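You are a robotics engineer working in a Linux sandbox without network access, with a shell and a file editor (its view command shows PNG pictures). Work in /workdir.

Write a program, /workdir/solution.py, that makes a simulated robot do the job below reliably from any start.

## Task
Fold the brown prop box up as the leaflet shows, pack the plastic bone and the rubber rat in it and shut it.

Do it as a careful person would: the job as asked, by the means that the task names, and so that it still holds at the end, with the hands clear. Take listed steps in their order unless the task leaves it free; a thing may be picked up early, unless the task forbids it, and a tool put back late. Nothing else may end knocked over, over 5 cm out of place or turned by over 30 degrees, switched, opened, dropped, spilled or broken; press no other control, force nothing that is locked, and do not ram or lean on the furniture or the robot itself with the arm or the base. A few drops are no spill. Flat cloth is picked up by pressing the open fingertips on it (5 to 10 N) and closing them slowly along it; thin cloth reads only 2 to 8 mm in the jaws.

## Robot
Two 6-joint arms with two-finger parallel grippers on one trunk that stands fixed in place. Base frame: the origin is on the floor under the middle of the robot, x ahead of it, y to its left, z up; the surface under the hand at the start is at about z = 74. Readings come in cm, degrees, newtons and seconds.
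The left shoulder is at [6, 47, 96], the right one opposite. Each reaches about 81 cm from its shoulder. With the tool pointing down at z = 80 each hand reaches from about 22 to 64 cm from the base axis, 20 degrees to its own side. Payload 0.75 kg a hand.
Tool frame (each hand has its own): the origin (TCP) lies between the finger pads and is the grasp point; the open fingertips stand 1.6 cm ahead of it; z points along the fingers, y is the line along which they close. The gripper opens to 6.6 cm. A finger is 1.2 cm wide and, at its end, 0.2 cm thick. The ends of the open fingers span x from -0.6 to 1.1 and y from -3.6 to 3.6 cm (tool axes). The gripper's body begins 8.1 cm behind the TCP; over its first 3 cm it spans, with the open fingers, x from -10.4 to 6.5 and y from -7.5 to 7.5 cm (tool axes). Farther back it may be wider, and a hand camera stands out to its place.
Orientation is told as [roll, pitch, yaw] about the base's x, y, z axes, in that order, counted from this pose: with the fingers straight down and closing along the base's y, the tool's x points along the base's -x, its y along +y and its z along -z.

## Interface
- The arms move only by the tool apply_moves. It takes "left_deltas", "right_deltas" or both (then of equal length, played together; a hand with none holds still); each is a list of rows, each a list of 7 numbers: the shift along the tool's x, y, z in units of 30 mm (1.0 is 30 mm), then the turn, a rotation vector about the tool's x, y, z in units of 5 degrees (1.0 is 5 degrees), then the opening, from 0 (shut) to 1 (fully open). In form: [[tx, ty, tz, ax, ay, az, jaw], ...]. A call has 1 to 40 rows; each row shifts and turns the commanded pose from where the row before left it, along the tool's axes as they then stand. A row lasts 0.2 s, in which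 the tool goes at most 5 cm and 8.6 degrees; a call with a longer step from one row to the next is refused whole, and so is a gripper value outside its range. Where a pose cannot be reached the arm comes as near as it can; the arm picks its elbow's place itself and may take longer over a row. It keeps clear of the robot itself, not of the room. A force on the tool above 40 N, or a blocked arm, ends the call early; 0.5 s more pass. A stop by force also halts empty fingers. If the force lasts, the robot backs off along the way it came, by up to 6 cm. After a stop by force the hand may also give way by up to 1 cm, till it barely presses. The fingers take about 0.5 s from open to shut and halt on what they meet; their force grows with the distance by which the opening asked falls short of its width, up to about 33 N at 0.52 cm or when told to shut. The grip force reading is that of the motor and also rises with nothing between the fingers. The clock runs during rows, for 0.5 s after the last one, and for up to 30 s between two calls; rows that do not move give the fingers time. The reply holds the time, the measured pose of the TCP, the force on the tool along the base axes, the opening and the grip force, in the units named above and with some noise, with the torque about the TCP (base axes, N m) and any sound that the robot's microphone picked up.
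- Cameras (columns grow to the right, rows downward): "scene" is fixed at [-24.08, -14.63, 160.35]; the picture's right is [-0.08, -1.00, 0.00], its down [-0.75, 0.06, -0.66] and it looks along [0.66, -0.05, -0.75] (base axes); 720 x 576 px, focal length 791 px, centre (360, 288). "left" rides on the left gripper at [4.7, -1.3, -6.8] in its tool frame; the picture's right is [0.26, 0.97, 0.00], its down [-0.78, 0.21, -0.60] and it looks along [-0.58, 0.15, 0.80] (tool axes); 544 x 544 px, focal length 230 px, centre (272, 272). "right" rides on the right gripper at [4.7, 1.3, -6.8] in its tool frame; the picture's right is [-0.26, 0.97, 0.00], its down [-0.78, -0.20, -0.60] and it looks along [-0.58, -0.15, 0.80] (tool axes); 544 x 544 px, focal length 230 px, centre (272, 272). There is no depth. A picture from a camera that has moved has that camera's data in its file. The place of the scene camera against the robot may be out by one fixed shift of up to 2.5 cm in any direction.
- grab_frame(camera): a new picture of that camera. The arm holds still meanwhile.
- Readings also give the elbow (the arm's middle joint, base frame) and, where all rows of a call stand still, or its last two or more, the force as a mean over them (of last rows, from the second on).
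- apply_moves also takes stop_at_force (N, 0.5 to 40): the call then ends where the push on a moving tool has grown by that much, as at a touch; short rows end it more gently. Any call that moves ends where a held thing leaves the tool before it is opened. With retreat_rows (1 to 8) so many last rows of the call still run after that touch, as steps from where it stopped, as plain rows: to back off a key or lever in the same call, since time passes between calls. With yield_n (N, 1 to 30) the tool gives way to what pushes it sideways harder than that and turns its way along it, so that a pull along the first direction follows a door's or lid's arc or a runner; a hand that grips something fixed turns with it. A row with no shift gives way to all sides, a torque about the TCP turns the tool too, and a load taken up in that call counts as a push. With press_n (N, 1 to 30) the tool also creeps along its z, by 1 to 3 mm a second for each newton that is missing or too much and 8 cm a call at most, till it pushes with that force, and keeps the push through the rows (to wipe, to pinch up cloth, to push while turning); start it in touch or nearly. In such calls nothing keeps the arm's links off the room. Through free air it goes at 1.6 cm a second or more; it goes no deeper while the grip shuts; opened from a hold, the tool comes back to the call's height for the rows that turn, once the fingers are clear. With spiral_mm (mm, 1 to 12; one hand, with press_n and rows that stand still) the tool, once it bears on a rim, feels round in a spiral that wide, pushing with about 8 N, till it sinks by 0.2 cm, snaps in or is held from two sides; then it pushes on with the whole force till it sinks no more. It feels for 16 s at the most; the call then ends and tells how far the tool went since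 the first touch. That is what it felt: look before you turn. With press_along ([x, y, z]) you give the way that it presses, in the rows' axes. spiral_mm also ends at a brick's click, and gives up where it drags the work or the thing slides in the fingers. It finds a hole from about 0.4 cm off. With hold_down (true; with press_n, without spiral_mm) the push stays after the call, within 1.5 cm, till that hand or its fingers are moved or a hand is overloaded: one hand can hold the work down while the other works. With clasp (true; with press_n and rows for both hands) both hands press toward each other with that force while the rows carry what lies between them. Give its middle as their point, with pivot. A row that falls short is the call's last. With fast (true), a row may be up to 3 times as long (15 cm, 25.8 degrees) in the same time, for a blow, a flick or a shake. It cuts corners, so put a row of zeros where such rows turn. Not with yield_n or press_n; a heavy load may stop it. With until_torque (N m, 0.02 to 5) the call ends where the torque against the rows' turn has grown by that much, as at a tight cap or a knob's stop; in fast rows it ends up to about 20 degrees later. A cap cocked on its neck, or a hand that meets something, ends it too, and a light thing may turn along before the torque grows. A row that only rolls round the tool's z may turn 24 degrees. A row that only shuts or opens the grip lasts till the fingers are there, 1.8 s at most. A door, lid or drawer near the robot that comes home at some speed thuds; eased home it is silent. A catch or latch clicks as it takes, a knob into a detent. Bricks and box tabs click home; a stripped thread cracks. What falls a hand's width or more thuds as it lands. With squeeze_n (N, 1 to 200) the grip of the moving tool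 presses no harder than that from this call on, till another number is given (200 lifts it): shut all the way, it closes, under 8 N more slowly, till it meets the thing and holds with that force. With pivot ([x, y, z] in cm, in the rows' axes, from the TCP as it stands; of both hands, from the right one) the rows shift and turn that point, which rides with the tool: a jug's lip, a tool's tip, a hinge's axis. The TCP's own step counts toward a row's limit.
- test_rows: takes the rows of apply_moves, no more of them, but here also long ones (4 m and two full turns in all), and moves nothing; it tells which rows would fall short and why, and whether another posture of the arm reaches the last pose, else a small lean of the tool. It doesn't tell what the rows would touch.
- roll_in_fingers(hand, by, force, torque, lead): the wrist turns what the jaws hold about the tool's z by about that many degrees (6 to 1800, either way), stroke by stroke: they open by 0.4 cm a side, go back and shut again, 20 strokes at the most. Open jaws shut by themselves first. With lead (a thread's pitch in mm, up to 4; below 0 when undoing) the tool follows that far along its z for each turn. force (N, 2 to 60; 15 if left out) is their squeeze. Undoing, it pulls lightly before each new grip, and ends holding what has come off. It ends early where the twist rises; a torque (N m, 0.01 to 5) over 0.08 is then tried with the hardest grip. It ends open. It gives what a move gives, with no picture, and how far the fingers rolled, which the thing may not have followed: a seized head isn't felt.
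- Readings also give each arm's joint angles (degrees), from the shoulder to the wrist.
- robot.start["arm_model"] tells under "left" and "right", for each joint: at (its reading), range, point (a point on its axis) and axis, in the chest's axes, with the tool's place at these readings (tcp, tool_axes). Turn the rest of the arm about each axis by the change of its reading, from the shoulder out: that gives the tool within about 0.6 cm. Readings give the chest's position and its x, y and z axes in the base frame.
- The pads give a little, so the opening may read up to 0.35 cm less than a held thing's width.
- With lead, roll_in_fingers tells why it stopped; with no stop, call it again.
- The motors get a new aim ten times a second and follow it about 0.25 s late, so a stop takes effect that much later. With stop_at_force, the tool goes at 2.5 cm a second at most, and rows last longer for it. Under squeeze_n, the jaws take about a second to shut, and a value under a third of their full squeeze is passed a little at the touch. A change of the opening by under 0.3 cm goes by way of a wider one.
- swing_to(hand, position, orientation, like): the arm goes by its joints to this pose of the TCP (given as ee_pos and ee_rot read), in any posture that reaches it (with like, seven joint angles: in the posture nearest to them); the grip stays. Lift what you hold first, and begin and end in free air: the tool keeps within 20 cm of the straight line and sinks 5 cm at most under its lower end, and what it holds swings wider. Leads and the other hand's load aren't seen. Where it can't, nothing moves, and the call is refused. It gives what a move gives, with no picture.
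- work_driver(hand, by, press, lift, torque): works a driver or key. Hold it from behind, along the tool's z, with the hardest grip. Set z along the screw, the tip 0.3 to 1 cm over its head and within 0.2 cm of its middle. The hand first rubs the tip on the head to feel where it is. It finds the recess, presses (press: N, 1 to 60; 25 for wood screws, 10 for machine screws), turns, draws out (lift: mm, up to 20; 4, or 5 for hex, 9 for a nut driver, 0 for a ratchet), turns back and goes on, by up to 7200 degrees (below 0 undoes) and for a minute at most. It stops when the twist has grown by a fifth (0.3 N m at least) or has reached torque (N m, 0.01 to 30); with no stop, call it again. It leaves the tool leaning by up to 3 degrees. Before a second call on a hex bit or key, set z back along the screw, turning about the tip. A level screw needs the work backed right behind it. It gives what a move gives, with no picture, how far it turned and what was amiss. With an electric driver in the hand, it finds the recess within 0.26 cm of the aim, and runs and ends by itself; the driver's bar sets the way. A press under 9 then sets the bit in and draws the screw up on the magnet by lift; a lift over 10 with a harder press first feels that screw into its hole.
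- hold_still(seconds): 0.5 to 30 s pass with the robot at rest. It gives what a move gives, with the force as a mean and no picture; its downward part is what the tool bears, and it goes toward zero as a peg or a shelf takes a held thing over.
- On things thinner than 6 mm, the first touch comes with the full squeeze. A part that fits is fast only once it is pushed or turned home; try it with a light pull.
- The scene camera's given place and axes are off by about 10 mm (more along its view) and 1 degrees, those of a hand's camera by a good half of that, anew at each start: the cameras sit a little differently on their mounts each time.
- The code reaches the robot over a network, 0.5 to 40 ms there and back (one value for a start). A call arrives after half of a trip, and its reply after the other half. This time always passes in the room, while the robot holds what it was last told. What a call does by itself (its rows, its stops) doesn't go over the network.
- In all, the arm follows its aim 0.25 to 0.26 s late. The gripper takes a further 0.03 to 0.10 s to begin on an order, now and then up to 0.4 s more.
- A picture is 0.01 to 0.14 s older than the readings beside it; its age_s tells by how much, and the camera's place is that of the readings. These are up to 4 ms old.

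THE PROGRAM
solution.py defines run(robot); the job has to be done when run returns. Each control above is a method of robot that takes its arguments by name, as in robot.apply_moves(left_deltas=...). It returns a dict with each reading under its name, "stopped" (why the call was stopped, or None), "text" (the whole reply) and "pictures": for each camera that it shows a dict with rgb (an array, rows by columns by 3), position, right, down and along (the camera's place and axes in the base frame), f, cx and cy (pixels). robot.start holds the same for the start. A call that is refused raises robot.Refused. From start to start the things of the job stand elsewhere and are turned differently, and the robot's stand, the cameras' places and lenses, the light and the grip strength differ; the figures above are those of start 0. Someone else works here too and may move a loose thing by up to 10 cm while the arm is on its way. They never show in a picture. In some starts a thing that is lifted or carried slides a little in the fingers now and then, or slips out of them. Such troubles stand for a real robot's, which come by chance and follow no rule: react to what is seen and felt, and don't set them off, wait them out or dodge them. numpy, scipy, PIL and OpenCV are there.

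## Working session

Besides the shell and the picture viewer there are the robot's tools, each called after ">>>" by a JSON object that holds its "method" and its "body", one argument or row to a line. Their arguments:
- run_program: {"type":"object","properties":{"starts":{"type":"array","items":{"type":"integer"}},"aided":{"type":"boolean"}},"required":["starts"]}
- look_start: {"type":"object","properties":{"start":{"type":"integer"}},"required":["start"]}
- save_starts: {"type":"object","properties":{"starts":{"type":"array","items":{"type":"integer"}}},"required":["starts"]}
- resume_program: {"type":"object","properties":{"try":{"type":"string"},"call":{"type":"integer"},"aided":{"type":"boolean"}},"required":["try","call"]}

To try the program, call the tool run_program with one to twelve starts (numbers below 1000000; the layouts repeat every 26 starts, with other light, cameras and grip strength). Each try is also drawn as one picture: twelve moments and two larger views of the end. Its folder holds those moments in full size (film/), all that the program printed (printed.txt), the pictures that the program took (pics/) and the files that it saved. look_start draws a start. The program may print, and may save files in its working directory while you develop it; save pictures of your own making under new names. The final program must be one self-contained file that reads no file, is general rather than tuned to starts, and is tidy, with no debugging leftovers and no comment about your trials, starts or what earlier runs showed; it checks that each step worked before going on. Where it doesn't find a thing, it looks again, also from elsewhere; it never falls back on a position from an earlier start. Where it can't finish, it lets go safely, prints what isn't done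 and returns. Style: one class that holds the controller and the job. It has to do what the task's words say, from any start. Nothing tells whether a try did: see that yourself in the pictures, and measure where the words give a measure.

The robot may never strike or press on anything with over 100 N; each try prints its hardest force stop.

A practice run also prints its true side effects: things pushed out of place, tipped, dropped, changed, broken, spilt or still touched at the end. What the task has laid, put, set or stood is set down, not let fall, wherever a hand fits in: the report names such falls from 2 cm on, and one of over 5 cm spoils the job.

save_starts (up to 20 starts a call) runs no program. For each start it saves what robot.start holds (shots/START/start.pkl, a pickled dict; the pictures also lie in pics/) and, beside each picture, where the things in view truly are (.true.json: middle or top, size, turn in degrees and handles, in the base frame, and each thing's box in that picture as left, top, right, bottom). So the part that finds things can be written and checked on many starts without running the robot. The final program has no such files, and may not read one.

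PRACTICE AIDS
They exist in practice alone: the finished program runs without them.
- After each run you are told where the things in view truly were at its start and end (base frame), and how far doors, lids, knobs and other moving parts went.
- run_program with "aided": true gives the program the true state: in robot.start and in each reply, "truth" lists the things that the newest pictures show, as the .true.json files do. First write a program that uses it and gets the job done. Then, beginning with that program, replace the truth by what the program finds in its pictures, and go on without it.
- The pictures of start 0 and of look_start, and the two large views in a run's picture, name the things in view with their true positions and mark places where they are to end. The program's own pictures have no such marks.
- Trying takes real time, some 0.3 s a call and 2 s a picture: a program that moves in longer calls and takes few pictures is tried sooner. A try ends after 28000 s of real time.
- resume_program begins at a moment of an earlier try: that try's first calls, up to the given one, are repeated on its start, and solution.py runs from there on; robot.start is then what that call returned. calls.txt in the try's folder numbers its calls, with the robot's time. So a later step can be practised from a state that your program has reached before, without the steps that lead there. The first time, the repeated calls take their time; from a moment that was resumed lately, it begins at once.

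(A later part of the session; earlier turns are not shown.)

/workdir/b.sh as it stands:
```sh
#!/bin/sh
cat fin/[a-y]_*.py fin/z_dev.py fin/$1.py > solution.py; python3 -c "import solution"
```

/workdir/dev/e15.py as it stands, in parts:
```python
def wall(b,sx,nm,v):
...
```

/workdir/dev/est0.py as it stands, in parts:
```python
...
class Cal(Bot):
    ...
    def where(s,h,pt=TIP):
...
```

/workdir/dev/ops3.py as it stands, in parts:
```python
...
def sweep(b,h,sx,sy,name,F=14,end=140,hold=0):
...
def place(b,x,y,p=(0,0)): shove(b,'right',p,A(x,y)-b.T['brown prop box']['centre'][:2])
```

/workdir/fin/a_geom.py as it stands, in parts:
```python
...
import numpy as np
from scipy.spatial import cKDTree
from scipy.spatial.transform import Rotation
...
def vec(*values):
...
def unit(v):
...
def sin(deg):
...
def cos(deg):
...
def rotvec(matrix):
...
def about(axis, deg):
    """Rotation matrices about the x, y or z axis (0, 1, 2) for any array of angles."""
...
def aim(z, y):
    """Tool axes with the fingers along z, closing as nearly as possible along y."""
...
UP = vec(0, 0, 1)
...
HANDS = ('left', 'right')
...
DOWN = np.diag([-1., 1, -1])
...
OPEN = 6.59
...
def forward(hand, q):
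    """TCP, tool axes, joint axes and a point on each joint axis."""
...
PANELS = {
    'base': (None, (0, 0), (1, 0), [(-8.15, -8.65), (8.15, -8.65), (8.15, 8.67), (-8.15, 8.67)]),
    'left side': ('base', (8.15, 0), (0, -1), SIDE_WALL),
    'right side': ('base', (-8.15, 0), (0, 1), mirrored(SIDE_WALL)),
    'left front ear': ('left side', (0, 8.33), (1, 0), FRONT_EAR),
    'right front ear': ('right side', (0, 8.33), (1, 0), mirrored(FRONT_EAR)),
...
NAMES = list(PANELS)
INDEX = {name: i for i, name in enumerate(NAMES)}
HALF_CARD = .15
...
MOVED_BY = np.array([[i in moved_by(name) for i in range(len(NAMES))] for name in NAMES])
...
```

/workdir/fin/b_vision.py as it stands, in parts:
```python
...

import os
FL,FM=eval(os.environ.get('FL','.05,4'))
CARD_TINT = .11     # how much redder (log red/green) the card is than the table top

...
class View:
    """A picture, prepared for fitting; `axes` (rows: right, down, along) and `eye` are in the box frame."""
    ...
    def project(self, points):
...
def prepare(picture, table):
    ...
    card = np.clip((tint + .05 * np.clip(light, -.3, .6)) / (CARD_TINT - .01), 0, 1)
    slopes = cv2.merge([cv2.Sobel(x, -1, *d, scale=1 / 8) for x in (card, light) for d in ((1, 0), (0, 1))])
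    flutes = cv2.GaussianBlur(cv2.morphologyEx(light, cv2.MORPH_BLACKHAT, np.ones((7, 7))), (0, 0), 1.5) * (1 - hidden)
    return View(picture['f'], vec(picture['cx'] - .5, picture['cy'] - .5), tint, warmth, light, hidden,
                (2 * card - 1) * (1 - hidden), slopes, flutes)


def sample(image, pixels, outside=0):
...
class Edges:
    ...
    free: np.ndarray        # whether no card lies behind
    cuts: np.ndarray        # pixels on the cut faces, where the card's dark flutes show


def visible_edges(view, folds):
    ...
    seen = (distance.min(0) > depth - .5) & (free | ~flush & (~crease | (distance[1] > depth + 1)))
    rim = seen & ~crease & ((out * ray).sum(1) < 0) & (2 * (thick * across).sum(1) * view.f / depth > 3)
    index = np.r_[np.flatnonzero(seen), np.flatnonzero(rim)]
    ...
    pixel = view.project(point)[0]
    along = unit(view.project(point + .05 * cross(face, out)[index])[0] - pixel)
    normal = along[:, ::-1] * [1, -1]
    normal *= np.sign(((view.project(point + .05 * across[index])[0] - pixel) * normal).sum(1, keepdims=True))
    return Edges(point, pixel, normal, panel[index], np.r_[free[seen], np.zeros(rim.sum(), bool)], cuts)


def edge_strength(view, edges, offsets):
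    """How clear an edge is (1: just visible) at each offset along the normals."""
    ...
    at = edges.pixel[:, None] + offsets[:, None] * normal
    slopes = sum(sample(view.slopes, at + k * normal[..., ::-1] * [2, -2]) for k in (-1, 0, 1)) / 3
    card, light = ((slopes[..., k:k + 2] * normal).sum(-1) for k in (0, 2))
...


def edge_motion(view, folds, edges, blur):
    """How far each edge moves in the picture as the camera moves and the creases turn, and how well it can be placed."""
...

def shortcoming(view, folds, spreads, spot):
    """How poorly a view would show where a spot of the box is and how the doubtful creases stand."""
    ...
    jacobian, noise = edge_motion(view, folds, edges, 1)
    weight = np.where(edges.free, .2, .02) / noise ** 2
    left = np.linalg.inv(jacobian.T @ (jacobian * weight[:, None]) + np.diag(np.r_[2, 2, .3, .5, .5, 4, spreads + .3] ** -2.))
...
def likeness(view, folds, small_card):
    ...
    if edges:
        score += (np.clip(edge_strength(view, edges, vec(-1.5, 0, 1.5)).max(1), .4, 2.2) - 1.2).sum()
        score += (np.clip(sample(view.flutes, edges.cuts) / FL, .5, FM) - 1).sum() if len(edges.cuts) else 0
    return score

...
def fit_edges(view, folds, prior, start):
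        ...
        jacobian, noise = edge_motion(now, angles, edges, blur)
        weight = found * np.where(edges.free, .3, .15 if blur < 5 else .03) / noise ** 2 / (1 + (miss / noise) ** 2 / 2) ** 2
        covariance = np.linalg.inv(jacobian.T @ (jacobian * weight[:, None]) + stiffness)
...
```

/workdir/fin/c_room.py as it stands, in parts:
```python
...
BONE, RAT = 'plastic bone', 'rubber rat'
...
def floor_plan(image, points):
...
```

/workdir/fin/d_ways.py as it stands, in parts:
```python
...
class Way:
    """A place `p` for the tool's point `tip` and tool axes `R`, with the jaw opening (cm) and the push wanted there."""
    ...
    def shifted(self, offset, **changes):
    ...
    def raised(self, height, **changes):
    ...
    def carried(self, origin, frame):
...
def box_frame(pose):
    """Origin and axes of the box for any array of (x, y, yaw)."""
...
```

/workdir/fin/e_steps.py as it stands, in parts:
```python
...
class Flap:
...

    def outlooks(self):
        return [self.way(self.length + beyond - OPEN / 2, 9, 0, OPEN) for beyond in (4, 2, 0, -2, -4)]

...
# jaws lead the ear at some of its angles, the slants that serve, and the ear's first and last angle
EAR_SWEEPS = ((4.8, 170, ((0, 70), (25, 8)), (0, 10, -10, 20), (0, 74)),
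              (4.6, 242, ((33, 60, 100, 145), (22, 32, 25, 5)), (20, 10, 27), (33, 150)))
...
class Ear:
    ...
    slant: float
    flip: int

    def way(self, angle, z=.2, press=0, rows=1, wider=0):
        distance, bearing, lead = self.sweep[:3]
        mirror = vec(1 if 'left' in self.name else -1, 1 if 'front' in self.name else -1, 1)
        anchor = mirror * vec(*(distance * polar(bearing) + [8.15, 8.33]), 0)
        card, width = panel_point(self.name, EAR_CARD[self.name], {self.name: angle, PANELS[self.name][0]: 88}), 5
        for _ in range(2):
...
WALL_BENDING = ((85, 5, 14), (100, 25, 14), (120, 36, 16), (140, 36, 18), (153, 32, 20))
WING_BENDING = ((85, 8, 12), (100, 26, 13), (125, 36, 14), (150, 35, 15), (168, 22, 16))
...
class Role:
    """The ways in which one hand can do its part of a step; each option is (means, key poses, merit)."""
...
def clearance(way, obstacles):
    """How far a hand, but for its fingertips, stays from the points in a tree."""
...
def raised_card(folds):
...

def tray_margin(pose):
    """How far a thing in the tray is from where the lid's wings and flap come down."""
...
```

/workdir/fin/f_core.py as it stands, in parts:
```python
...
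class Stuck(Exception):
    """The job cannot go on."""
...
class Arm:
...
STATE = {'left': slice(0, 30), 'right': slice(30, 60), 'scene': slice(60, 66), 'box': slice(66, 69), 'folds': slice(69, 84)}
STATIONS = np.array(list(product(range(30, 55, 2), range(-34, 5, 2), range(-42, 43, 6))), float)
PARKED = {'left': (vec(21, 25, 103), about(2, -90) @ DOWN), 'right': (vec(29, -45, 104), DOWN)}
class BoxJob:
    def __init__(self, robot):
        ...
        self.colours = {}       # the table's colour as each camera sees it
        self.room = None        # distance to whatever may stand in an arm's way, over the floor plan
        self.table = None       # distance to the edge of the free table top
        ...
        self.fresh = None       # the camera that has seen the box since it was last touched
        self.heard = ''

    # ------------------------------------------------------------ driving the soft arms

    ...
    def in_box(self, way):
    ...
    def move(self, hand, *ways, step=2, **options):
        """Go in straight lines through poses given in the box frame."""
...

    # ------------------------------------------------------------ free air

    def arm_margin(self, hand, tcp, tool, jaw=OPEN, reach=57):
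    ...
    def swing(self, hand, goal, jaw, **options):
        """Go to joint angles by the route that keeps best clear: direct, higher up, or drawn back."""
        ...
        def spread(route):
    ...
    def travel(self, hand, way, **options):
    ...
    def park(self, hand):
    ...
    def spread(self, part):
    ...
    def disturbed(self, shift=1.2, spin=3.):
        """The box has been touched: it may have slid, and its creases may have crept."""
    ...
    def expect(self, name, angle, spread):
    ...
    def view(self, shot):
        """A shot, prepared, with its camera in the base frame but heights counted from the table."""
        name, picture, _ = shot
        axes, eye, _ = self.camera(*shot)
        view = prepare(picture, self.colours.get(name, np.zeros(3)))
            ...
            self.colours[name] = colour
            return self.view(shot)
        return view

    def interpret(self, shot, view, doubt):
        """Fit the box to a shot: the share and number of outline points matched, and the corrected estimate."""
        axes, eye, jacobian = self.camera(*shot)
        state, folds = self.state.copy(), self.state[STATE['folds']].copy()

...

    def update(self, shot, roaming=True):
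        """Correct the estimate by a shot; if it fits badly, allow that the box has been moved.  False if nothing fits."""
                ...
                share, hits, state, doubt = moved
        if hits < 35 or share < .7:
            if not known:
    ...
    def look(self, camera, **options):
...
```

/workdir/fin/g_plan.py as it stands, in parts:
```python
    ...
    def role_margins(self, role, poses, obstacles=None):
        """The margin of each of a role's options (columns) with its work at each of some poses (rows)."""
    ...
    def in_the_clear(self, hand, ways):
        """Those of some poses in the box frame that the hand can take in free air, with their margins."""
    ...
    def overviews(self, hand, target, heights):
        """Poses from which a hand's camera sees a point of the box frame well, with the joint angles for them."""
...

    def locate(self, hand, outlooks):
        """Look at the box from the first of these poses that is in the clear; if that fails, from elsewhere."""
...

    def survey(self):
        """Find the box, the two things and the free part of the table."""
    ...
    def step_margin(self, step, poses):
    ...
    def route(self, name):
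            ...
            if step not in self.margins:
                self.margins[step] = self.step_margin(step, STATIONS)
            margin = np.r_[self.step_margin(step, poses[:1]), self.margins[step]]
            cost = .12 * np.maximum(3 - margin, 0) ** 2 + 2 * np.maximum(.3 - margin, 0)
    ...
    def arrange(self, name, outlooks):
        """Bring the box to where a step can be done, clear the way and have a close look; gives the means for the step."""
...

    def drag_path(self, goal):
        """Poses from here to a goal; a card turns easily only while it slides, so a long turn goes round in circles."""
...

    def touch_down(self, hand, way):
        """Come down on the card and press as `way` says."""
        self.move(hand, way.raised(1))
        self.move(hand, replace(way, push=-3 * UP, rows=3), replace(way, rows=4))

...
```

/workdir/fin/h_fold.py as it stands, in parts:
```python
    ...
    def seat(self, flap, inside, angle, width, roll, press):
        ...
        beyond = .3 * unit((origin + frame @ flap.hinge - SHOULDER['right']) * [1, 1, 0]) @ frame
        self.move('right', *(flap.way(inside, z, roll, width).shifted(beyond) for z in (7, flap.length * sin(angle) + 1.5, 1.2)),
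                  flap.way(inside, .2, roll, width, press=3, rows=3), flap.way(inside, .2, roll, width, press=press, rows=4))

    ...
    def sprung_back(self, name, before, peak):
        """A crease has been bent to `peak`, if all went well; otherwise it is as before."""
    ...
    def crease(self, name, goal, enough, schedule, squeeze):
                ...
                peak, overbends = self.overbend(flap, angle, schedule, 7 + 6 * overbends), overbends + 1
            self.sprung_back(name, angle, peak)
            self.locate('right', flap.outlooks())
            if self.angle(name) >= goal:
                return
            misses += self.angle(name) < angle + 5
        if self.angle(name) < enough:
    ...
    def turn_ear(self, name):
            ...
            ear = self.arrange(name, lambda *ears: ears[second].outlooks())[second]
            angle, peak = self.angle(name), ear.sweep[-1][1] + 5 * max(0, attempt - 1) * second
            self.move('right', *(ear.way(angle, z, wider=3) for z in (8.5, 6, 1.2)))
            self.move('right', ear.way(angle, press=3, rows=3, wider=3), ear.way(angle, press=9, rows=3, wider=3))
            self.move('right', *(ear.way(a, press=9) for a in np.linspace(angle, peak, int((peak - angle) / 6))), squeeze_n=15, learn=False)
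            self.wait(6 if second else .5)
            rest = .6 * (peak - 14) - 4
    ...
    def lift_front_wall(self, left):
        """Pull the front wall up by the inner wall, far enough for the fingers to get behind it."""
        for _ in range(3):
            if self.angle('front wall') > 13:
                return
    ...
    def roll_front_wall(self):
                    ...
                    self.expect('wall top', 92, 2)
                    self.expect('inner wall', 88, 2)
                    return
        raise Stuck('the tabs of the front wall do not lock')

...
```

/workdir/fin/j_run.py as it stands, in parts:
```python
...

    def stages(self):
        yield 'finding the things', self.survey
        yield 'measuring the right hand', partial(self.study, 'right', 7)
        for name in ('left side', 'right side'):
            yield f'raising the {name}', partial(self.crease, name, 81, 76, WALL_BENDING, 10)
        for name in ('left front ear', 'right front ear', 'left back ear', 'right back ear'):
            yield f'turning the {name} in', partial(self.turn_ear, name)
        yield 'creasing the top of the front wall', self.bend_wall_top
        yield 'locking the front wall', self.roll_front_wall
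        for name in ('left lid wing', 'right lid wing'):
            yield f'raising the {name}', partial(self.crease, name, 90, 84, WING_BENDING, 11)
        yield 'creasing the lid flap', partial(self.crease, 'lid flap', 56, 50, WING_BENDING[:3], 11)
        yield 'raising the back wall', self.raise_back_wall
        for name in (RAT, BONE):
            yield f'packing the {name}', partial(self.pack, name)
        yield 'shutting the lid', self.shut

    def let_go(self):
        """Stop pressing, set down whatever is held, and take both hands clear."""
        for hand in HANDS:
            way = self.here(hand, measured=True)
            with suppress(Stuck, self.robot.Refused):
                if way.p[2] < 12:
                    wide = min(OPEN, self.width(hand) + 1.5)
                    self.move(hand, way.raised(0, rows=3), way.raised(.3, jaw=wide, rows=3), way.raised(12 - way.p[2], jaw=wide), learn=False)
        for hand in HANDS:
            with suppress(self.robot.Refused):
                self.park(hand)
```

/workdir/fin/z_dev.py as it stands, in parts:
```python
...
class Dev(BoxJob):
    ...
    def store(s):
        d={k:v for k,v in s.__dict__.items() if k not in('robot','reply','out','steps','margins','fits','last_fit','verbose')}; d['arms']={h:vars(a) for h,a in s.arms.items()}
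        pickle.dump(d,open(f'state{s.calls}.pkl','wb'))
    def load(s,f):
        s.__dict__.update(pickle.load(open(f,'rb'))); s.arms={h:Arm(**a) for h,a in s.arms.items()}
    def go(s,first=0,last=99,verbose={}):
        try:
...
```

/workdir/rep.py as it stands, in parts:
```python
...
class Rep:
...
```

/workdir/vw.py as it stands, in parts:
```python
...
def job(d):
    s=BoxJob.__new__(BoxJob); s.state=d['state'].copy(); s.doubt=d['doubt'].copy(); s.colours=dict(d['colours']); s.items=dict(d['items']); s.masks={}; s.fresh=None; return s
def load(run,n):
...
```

View /workdir/v/a.png

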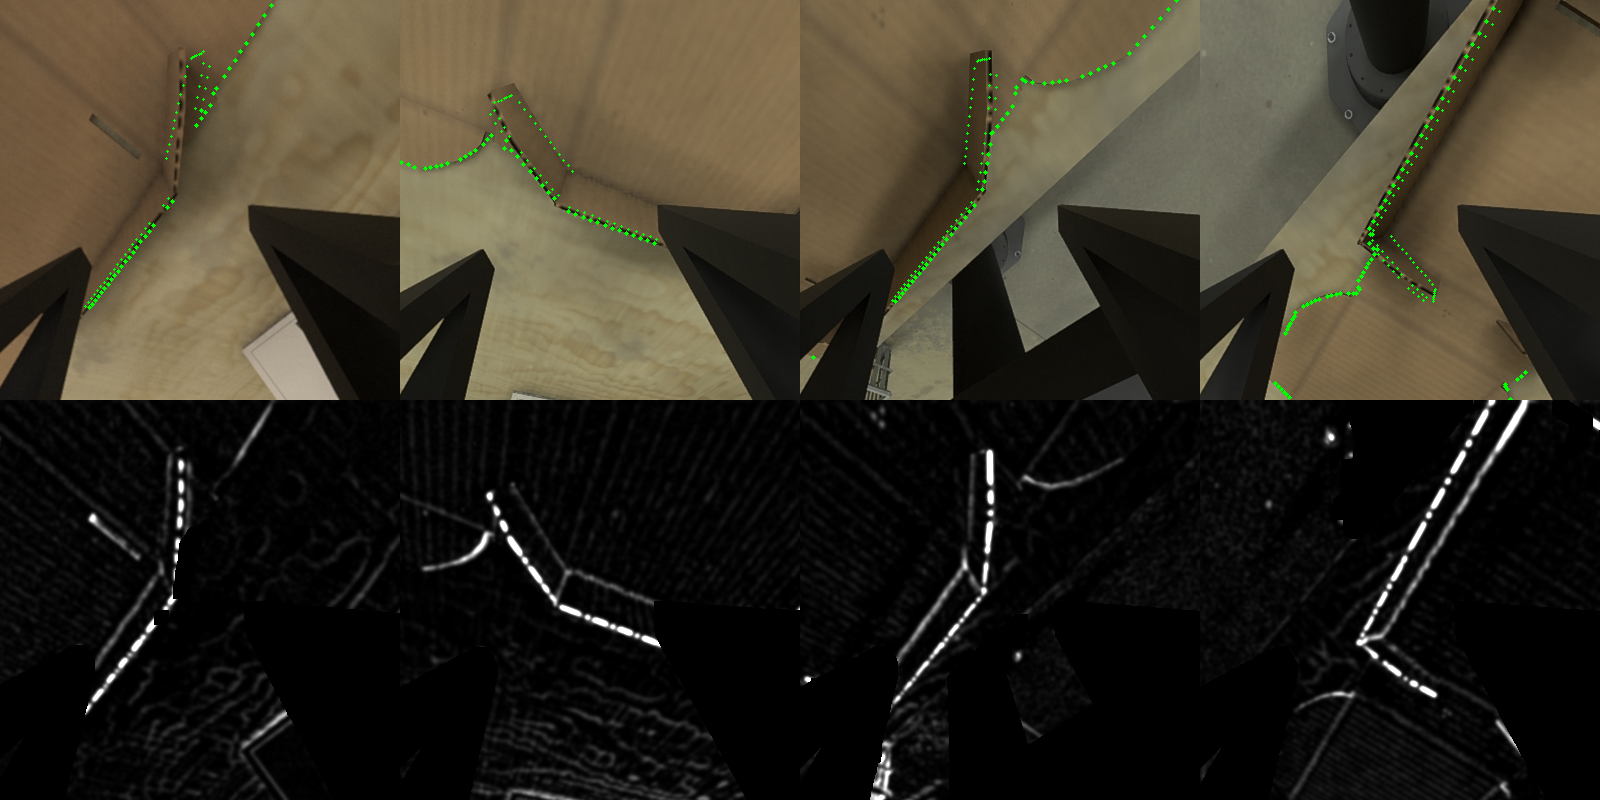

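```bash
cd /workdir; python3 - <<'EOF'
p='/workdir/fin/b_vision.py'; s=open(p).read()
s=s.replace("    cuts: np.ndarray        # pixels on the cut faces, where the card's dark flutes show\n","    cut: np.ndarray         # whether it is the middle of a cut face, where the card's dark flutes show\n")
a=s.index("    rim = seen & ~crease"); b=s.index("    along = unit(view.project(point + .05 * cross")
s=s[:a]+'''    cut = seen & ~crease & (point[:, 2] > .6) & ((out * ray).sum(1) < 0) & (2 * (thick * across).sum(1) * view.f / depth > FW)
    seen &= free | ~cut
    index = np.r_[np.flatnonzero(seen), np.flatnonzero(cut)]
    if len(index) < 3:
        return None
    point = np.vstack([(point + thick)[seen], point[cut]])
    pixel, cut = view.project(point)[0], np.arange(len(index)) >= seen.sum()
'''+s[b:]
s=s.replace("np.r_[free[seen], np.zeros(rim.sum(), bool)], cuts)","free[index] & ~cut, cut)")
s=s.replace("""    slopes = cv2.merge([cv2.Sobel(x, -1, *d, scale=1 / 8) for x in (card, light) for d in ((1, 0), (0, 1))])
    flutes = cv2.GaussianBlur(cv2.morphologyEx(light, cv2.MORPH_BLACKHAT, np.ones((7, 7))), (0, 0), 1.5) * (1 - hidden)
""","""    slopes = cv2.merge([cv2.Sobel(x, -1, *d, scale=1 / 8) for x in (card, light) for d in ((1, 0), (0, 1))])
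    flutes = cv2.GaussianBlur(cv2.morphologyEx(light, cv2.MORPH_BLACKHAT, np.ones((7, 7))), (0, 0), 1.5)
""")
a=s.index("    slopes = sum(sample(view.slopes, at + k"); b=s.index("def edge_motion")
s=s[:a]+'''    slopes, flutes = (sum(sample(x, at + k * normal[..., ::-1] * [1, -1]) for k in (-2.5, 0, 2.5)) / 3 for x in (view.slopes, view.flutes))
    card, light = ((slopes[..., k:k + 2] * normal).sum(-1) for k in (0, 2))
    strength = np.select([edges.free[:, None], edges.cut[:, None]], [-card / .07, flutes / FL], abs(light) / .022)
    return strength * (sample(view.hidden, at, 1) < .1)


'''+s[b:]
s=s.replace("""        score += (np.clip(edge_strength(view, edges, vec(-1.5, 0, 1.5)).max(1), .4, 2.2) - 1.2).sum()
        score += (np.clip(sample(view.flutes, edges.cuts) / FL, .5, FM) - 1).sum() if len(edges.cuts) else 0
""","""        score += (np.clip(edge_strength(view, edges, vec(-1.5, 0, 1.5)).max(1), .4, 2.2 + 2 * edges.cut) - 1.2).sum()
""")
s=s.replace("found * np.where(edges.free, .3, .15 if blur < 5 else .03)","found * np.where(edges.free | edges.cut, .3, FM * (blur < 3))")
s=s.replace("np.where(edges.free, .2, .02) / noise","np.where(edges.free | edges.cut, .2, .01) / noise")
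s=s.replace("FL,FM=eval(os.environ.get('FL','.05,4'))","FL,FM,FW=eval(os.environ.get('FL','.06,.08,2'))")
open(p,'w').write(s)
EOF
./b.sh x2; (FL=.06,.08,2 python3 ev.py 056_start7 056_start15 > /tmp/o1 &  FL=.08,.03,1.5 python3 ev.py 056_start7 056_start15 >/tmp/o2; wait); cat /tmp/o1 /tmp/o2
```

```text
056_start7 48 left side 15~8 -> 11~6 true 0
056_start7 173 left front ear 21~11 -> 21~3 true 31
056_start7 262 left back ear 28~5 -> 34~1 true 38
056_start7 332 right back ear 65~17 -> 81~1 true 86
056_start15 112 right side 15~8 -> 15~8 true 27
056_start15 156 left front ear 29~5 -> 34~1 true 38
59 shots 20 bad; rms 3.5 median 1.3
056_start7 48 left side 15~8 -> 9~6 true 0
056_start7 173 left front ear 21~11 -> 19~3 true 31
056_start7 262 left back ear 28~5 -> 34~2 true 38
056_start7 332 right back ear 65~17 -> 81~2 true 86
056_start15 112 right side 15~8 -> 15~8 true 27
056_start15 156 left front ear 29~5 -> 34~3 true 38
59 shots 21 bad; rms 3.7 median 1.5
```

```bash
cd /workdir; python3 - <<'EOF'
import re
p='/workdir/fin/b_vision.py'; s=open(p).read()
s=s.replace("import os\nFL,FM,FW=eval(os.environ.get('FL','.06,.08,2'))\n","").replace("> FW)","> 2)").replace("flutes / FL]","flutes / .06]").replace("FM * (blur < 3)",".08 * (blur < 3)")
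open(p,'w').write(s)

p='/workdir/fin/f_core.py'; s=open(p).read()
s=s.replace("""        self.room = None """,'''        self.lenses = {}        # each hand's camera as a view in the tool's frame, with what the fingers hide
        self.room = None ''')
s=s.replace("""        self.heard = ''

""","""        self.heard = ''         # the sounds since the front wall was first rolled
        self.locked = False     # whether the front wall has clicked home

""",1)
s=s.replace("""            return self.view(shot)
        return view
""","""            return self.view(shot)
        if name in HANDS:
            tcp, tool = forward(name, q)[:2]
            hidden = np.minimum(view.hidden, self.lenses.get(name, view).hidden)
            self.lenses[name] = replace(view, axes=axes @ tool, eye=tool.T @ (eye - tcp), hidden=hidden)
        return view
""").replace("name, picture, _ = shot\n        axes, eye, _ = self.camera","name, picture, q = shot\n        axes, eye, _ = self.camera")
a=s.index("    def update(self"); b=s.index("        if hits < 35")
s=s[:a]+'''    def update(self, shot, slack=5):
        """Correct the estimate by a shot.  False if it does not fit even with the box moved and its creases off by `slack`."""
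        known, view = shot[0] in self.colours, self.view(shot)
        if view is None:
            return False
        share, hits, state, doubt = self.interpret(shot, view, self.doubt)
        if share < .82:
            worked = MOVED_BY @ (self.state[STATE['folds']] > 15)
            moved = self.interpret(shot, view, self.doubt + np.diag(np.r_[np.zeros(66), 5, 5, 10, slack * worked] ** 2))
            if moved[0] > max(share + .1, .78) and moved[1] > hits:
                share, hits, state, doubt = moved
'''+s[b:]
s=s.replace('''    # ------------------------------------------------------------ free air
''','''    def approach(self, hand, *ways):
        """A move that should touch nothing."""
        if not self.move(hand, *ways, retries=0):
            raise Stuck(f'the {hand} hand met something on its way')

    # ------------------------------------------------------------ free air
''')
open(p,'w').write(s)

p='/workdir/fin/g_plan.py'; s=open(p).read()
a=s.index("    def locate(self"); b=s.index("    def survey")
s=s[:a]+'''    def best_outlook(self, hand, outlooks):
        """Of some poses, and those higher up or nearer the box's middle, the one in the clear that shows the work best."""
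        lens, spot, ways = self.lenses[hand], outlooks[0].p * [1, 1, 0], []
        for way, inward, height in product(outlooks, (0, 4, 8), (0, 3, 6, 10)):
            ways.append(way.shifted(height * UP - inward * unit(spot + [0, 2, 0]), jaw=OPEN))
        margins = self.in_the_clear(hand, ways)

        def cost(way):
            view = replace(lens, axes=lens.axes @ way.R.T, eye=way.tcp + way.R @ lens.eye)
            return shortcoming(view, self.state[STATE['folds']], self.spread('folds'), spot) + .07 * np.linalg.norm(way.p - ways[0].p)

        return min((way for way, margin in zip(ways, margins) if margin > min(0, margins.max() - .1)), key=cost)

    def locate(self, hand, outlooks):
        """Look at the box with the hand turned as it will work; if that fails, from elsewhere."""
        here, near = self.here(hand), outlooks[0]
        if self.fresh == hand and np.linalg.norm(here.p - near.p) < 14 and np.linalg.norm(rotvec(here.R.T @ near.R)) < 25:
            return
        self.travel(hand, self.best_outlook(hand, outlooks))
        if not self.look(hand):
            self.find_box(hand)
            self.travel(hand, self.best_outlook(hand, outlooks))
            self.look(hand)

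    def find_box(self, hand, slack=10):
        for height in (15, 21, 26):
            postures = [q for _, q in self.overviews(hand, (0, -2), (height,))]
            for sign in (1, -1) if postures else ():
                self.swing(hand, min(postures, key=lambda q: abs(q[5] + 60 * sign) + abs(q[3]) + abs(q[4] - 80)), OPEN)
                if self.look(hand, slack=slack):
                    return
                slack = 22
        if not self.look('scene', slack=slack):
            raise Stuck('the box cannot be made out')

'''+s[b:]
a=s.index("    def drag_path"); b=s.index("    def touch_down")
s=s[:a]+'''    def drag_path(self, goal, pinched):
        """Poses from here to a goal; a card that is only pressed on turns only while it slides, so it goes round in circles."""
        start = self.state[STATE['box']]
        change = goal - start
        laps = 0 if pinched else np.ceil(max(0, abs(change[2]) / 1.5 - np.linalg.norm(change[:2]) - 3) / 14)
        t = np.linspace(0, 1, 8 + 12 * int(laps))[:, None]
        return start + t * change + 2.2 * np.hstack([1 - cos(360 * laps * t), sin(360 * laps * t), 0 * t])

    def drag(self, goal):
        """Slide the box over the table: by a raised side wall, or else with both open fingertips pressed on it."""
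        self.park('left')
        folds, origin_frame = self.state[STATE['folds']], None
        ways = wall_pinches(folds)
        pinched = bool(ways)
        obstacles = cKDTree(raised_card(folds))
        role = Role('right', [(way, [way, way.raised(7)], -2 * (1 + way.R[2, 2])) for way in ways or blank_presses()
                              if clearance(way, obstacles) > .6])
        path = self.drag_path(goal, pinched)
        origin, frame = box_frame(path)
        support = floor_plan(self.table, origin[:, None] + np.array([way.p for way in role.means]) @ np.swapaxes(frame, 1, 2))
        margins = np.minimum(self.role_margins(role, path), support - 4 + 99 * pinched)
        way = role.means[np.argmax(margins.min(0).clip(None, 3) + role.merits)]
        self.locate('right', [way.raised(7)])
        self.approach('right', way.raised(6))
        if pinched:
            self.approach('right', way)
            held = way.raised(.15, jaw=0)
            self.move('right', replace(held, rows=6), squeeze_n=12, learn=False)
        else:
            held = replace(way, push=-14 * UP)
            self.touch_down('right', held)
        self.move('right', *(self.in_box(held.carried(*box_frame(pose))) for pose in self.drag_path(goal, pinched)), step=1.2, smooth=True)
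        self.state[STATE['box']] = goal
        self.move('right', replace(way, rows=4), way.raised(1.3, rows=3), way.raised(7), learn=False)
        self.disturbed(*((.8, 2) if pinched else (1.5, 7)))
        self.locate('right', [way.raised(7)])

'''.replace("folds, origin_frame = self.state[STATE['folds']], None","folds = self.state[STATE['folds']]")+s[b:]
s=s.replace("        self.move(hand, way.raised(1))\n","        self.approach(hand, way.raised(1))\n")
open(p,'w').write(s)

p='/workdir/fin/e_steps.py'; s=open(p).read()
s=s.replace("""        return [self.way(self.length + beyond - OPEN / 2, 9, 0, OPEN) for beyond in (4, 2, 0, -2, -4)]""","""        return [self.way(inside, 9, 0, OPEN) for inside in (-1.5, 2)]""")
s=s.replace('''def tray_margin(pose):''','''def wall_pinches(folds):
    """Poses with the fingers on either side of a raised side wall."""
    ways = []
    for (name, x), y, slant, flip in product((('left side', 1), ('right side', -1)), (-2, 2), range(-30, 31, 15), (1, -1)):
        angle = folds[INDEX[name]]
        up = vec(x * cos(angle), 0, sin(angle))
        if angle > 60:
            ways.append(Way(vec(8.15 * x, y, HALF_CARD) + 2.8 * up, aim(vec(0, sin(slant), 0) - cos(slant) * up, vec(flip, 0, 0)), 4))
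    return ways


def blank_presses():
    """Poses with both open fingertips on the flat blank."""
    return [Way(vec(0, y, .2), about(2, yaw) @ about(1, slant) @ DOWN, tip=(.25 + .85 * np.sign(slant), 0, 1.68))
            for y, yaw, slant in product((0, -4.5, 5, -21), range(0, 360, 30), range(-28, 29, 14))]


def tray_margin(pose):''')
s=s.replace("""    flip: int

    def way(self, angle, z=.2, press=0, rows=1, wider=0):""","""    flip: int
    wall: float = 85

    def way(self, angle, z=.2, press=0, rows=1, wider=0):""").replace("PANELS[self.name][0]: 88})","PANELS[self.name][0]: self.wall})")
s=s.replace("""    def outlooks(self):
        return [replace(self.way(angle, 9.5, wider=3), jaw=OPEN) for angle in (self.sweep[-1][0], 70)]""","""    def astride(self, angle, z):
        \"\"\"Above the start of a sweep, moved out so that the outer finger is well clear of the ear.\"\"\"
        way = self.way(angle, z, wider=OPEN)
        return way.shifted(self.flip * way.R[:, 1] * np.clip(self.way(angle).jaw + 1.3 - OPEN, 0, None))

    def outlooks(self):
        return [self.way(angle, 9.5, wider=OPEN) for angle in (self.sweep[-1][0], 70)]""")
s=s.replace("(0, 10, -10, 20), (0, 74))","(0, 10, -10, 20), (-14, 74))")
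open(p,'w').write(s)

p='/workdir/fin/h_fold.py'; s=open(p).read()
s=s.replace("""        self.move('right', *(flap.way(inside, z, roll, width).shifted(beyond) for z in (7, flap.length * sin(angle) + 1.5, 1.2)),
                  flap.way(inside, .2, roll, width, press=3, rows=3), flap.way""","""        self.approach('right', *(flap.way(inside, z, roll, width).shifted(beyond) for z in (7, flap.length * sin(angle) + 1.5, 1.2)))
        self.move('right', flap.way(inside, .2, roll, width, press=3, rows=3), flap.way""")
s=s.replace("""            self.sprung_back(name, angle, peak)
            self.locate('right', flap.outlooks())
""","""            self.sprung_back(name, angle, peak)
            for ear in (other for other in NAMES if PANELS[other][0] == name and peak > 130):
                self.expect(ear, self.angle(ear) - 2, 4.5)
            self.locate('right', flap.outlooks())
""")
s=s.replace("""            angle, peak = self.angle(name), ear.sweep[-1][1] + 5 * max(0, attempt - 1) * second
            self.move('right', *(ear.way(angle, z, wider=3) for z in (8.5, 6, 1.2)))
            self.move('right', ear.way(angle, press=3, rows=3, wider=3), ear.way(angle, press=9, rows=3, wider=3))
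            self.move('right', *(ear.way(a, press=9) for a in np.linspace(angle, peak, int((peak - angle) / 6))), squeeze_n=15, learn=False)
""","""            ear = replace(ear, wall=self.angle(PANELS[name][0]))
            angle, peak = self.angle(name), ear.sweep[-1][1] + 5 * max(0, attempt - 1) * second
            start = angle if second else angle - 14
            self.approach('right', *(ear.astride(start, z) for z in (8.5, 6, 1.5)), ear.way(start, 1, wider=3))
            self.move('right', ear.way(start, press=3, rows=3, wider=3), ear.way(start, press=11, rows=3, wider=3))
            self.move('right', *(ear.way(a, press=11, wider=max(0, angle - a) / 5) for a in np.linspace(start, peak, int((peak - start) / 6))),
                      squeeze_n=15, learn=False)
""")
s=s.replace("""                    self.expect('inner wall', 88, 2)
                    return""","""                    self.expect('inner wall', 88, 2)
                    self.locked = True
                    return""")
s=s.replace("""        self.heard = ''
        for _ in range(3):
            left, holder = self.arrange('front wall'""","""        for _ in range(3):
            left, holder = self.arrange('front wall'""")
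open(p,'w').write(s)

p='/workdir/fin/j_run.py'; s=open(p).read()
a=s.index("    def stages"); b=s.index("    def let_go")
s=s[:a]+'''    def stages(self):
        """Each stage's title, whether its result is in place, and its work."""
        yield 'finding the things', self.table is not None, self.survey
        yield 'measuring the right hand', 'right' in self.studied, partial(self.study, 'right', 7)
        for name in ('left side', 'right side'):
            yield f'raising the {name}', self.locked or self.angle(name) > 70, partial(self.crease, name, 81, 76, WALL_BENDING, 10)
        for name in ('left front ear', 'right front ear', 'left back ear', 'right back ear'):
            yield f'turning the {name} in', self.locked or self.angle(name) > 64, partial(self.turn_ear, name)
        yield 'creasing the top of the front wall', self.locked or self.inner_slope() > 38, self.bend_wall_top
        yield 'locking the front wall', self.locked, self.roll_front_wall
        for name in ('left lid wing', 'right lid wing'):
            yield f'raising the {name}', self.angle(name) > 80, partial(self.crease, name, 90, 84, WING_BENDING, 11)
        yield 'creasing the lid flap', self.angle('lid flap') > 48, partial(self.crease, 'lid flap', 56, 50, WING_BENDING[:3], 11)
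        yield 'raising the back wall', self.angle('back wall') + self.angle('lid') > 16, self.raise_back_wall
        for name in (RAT, BONE):
            yield f'packing the {name}', name in self.packed, partial(self.pack, name)
        yield 'shutting the lid', self.lid_is_shut(), self.shut

    def perform(self, title, work):
        work()

    def run(self):
        """Go through the stages; after a setback, look at the box afresh and take up whatever is not in place."""
        setbacks, title = Counter(), None
        while max(setbacks.values(), default=0) < 3:
            try:
                if setbacks and self.table is not None:
                    self.disturbed(1.5, 4)
                    self.find_box('right')
                for title, done, work in self.stages():
                    if not done:
                        self.perform(title, work)
                self.let_go()
                return
            except (Stuck, self.robot.Refused) as trouble:
                setbacks[title] += 1
                self.setback(title, trouble)
                self.let_go()
        print('Not done:', '; '.join(title for title, done, _ in self.stages() if not done))

    def setback(self, title, trouble):
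        print(f'Setback in {title}: {trouble}')

'''+s[b:]
open(p,'w').write(s)

p='/workdir/fin/z_dev.py'; s=open(p).read()
a=s.index("    def go(s")
s=s[:a]+'''    def perform(s,title,work):
        i=[t for t,_,_ in s.stages()].index(title); s.verbose=s.verb.get(i,0); s.say(f'== {i} {title} t={s.reply["clock"]:.0f} real={time.time()-s.t0:.0f}'); s.store()
        if i>s.last: raise StopIteration
        work(); s.verbose=0
    def setback(s,title,trouble): s.say('== SETBACK',title,str(trouble)[:200]); s.verbose=0
    def go(s,last=99,verbose={}):
        s.last,s.verb=last,verbose
        try: s.run()
        except StopIteration: pass
        except Exception as e: s.say('== FAIL',traceback.format_exc()[-900:])
        s.say('== END',f't={s.reply["clock"]:.0f} real={time.time()-s.t0:.0f}',s.lid_is_shut(),list(s.packed))
'''
s=s.replace("'last_fit','verbose')","'last_fit','verbose','last','verb','t0')").replace("s.arms={h:Arm(**a) for h,a in s.arms.items()}","s.arms={h:Arm(**a) for h,a in s.arms.items()}; s.lenses={h:View(**a) for h,a in s.lenses.items()}")
s=s.replace("d['arms']={h:vars(a) for h,a in s.arms.items()}","d['arms']={h:vars(a) for h,a in s.arms.items()}\n        d['lenses']={h:{k:(x if k in('f','centre','hidden','axes','eye') else None) for k,x in vars(a).items()} for h,a in s.lenses.items()}")
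open(p,'w').write(s)
EOF
sed -i 's/s.masks={}/s.lenses={}/' vw.py
printf 'def run(robot):\n    Dev(robot).go()\n' > fin/x2.py; ./b.sh x2; cat tp1.py; python3 tp1.py 7
```

```text
from tv3 import *
t0=time.time(); steps=plan_steps(); print('steps',time.time()-t0,[(n,[len(r.means) for r in st.roles]) for n,st in steps.items()])
for k in sys.argv[1:]:
    s=BoxJob.__new__(BoxJob); s.steps=steps; s.margins={}; s.table,s.room,s.items,s.state=pickle.load(open(f'v/map{k}.pkl','rb'))
    t0=time.time(); r=s.route('left side'); t1=time.time(); s.route('left side')
    print(k,V(s.state[66:69],0),f'{t1-t0:.1f}s {time.time()-t1:.2f}s'); last=None; o=''
    for n,p in r.items():
        if last is None or (p!=last).any(): o+='\n   '+V(p,0)
        last=p; o+=f" {short(n)}{s.step_margin(steps[n],p[None])[0]:.1f}/{s.margins[steps[n]].max():.0f}"+''.join(i[-1] for i,q in s.items.items() if s.item_gap(steps[n].zone,p,item_points(q))<1.5)
    print(o[1:])
steps 0.5293757915496826 [('left side', [8]), ('right side', [8]), ('left front ear', [8, 6]), ('right front ear', [8, 6]), ('left back ear', [8, 6]), ('right back ear', [8, 6]), ('inner wall', [8]), ('wall top', [1, 29]), ('front wall', [1, 30]), ('wall rim', [4]), ('left lid wing', [8]), ('right lid wing', [8]), ('lid flap', [8]), ('back wall', [4, 30]), ('lid', [2, 1])]
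7 (49,-19,-12) 3.4s 0.15s
   (44,-24,-12) ls1.6/4 rs3.6/5 lfe2.8/5 rfe3.6/8 lbe3.6/6 rbe3.6/8 iw1.6/6
   (38,-8,12) wt3.0/5e fw1.6/2e wr3.0/9 llw3.0/7 rlw3.0/6 lf3.0/8 bw3.0/4 l1.8/5
```

```bash
cd /workdir; python3 - <<'EOF'
p='/workdir/fin/g_plan.py'; s=open(p).read()
s=s.replace("""                self.margins[step] = self.step_margin(step, STATIONS)
""","""                grid = self.step_margin(step, STATIONS).reshape([len(axis) for axis in STATION_GRID])
                self.margins[step] = (grid - .3 * np.minimum(4, grid - minimum_filter(grid, 3))).ravel()
""")
open(p,'w').write(s)
p='/workdir/fin/f_core.py'; s=open(p).read()
s=s.replace("STATIONS = np.array(list(product(range(30, 55, 2), range(-34, 5, 2), range(-42, 43, 6))), float)","STATION_GRID = range(30, 55, 2), range(-34, 5, 2), range(-42, 43, 6)     # places considered for the box\nSTATIONS = np.array(list(product(*STATION_GRID)), float)")
open(p,'w').write(s)
p='/workdir/fin/a_geom.py'; s=open(p).read()
s=s.replace("from scipy.spatial import","from scipy.ndimage import minimum_filter\nfrom scipy.spatial import")
open(p,'w').write(s)
EOF
./b.sh x2; python3 tp1.py 7 1 12 | tail -n +2; python3 -m pyflakes solution.py 2>&1 | head
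```

```text
7 (49,-19,-12) 3.5s 0.16s
   (44,-18,-18) ls3.5/3 rs4.3/4
   (38,-24,0) lfe4.0/5 rfe4.0/7 lbe4.0/5 rbe4.0/7 iw3.2/5 wt3.7/3
   (38,-8,12) fw1.6/0e
   (40,-10,6) wr6.7/8 llw4.4/7 rlw5.0/5 lf6.0/7 bw3.1/3 l3.0/4
1 (38,-3,-1) 2.7s 0.10s
   (40,-24,6) ls2.3/4 rs2.5/4 lfe3.6/5 rfe3.6/4 lbe2.8/5 rbe3.6/6 iw2.8/3
   (36,-8,6) wt4.7/4 fw2.6/3 wr5.6/6 llw3.3/5 rlw1.7/4 lf4.2/7 bw3.8/3 l2.9/4
12 (45,5,-36) 3.6s 0.09s
   (40,-24,0) ls4.0/4 rs2.7/4 lfe4.0/5 rfe4.0/5 lbe4.0/5 rbe4.0/7 iw1.9/5 wt3.2/4
   (38,-8,6) fw1.9/3 wr6.3/8 llw4.8/6 rlw3.4/5 lf6.3/7 bw3.7/4 l2.8/4
python3.13: No module named pyflakes
```

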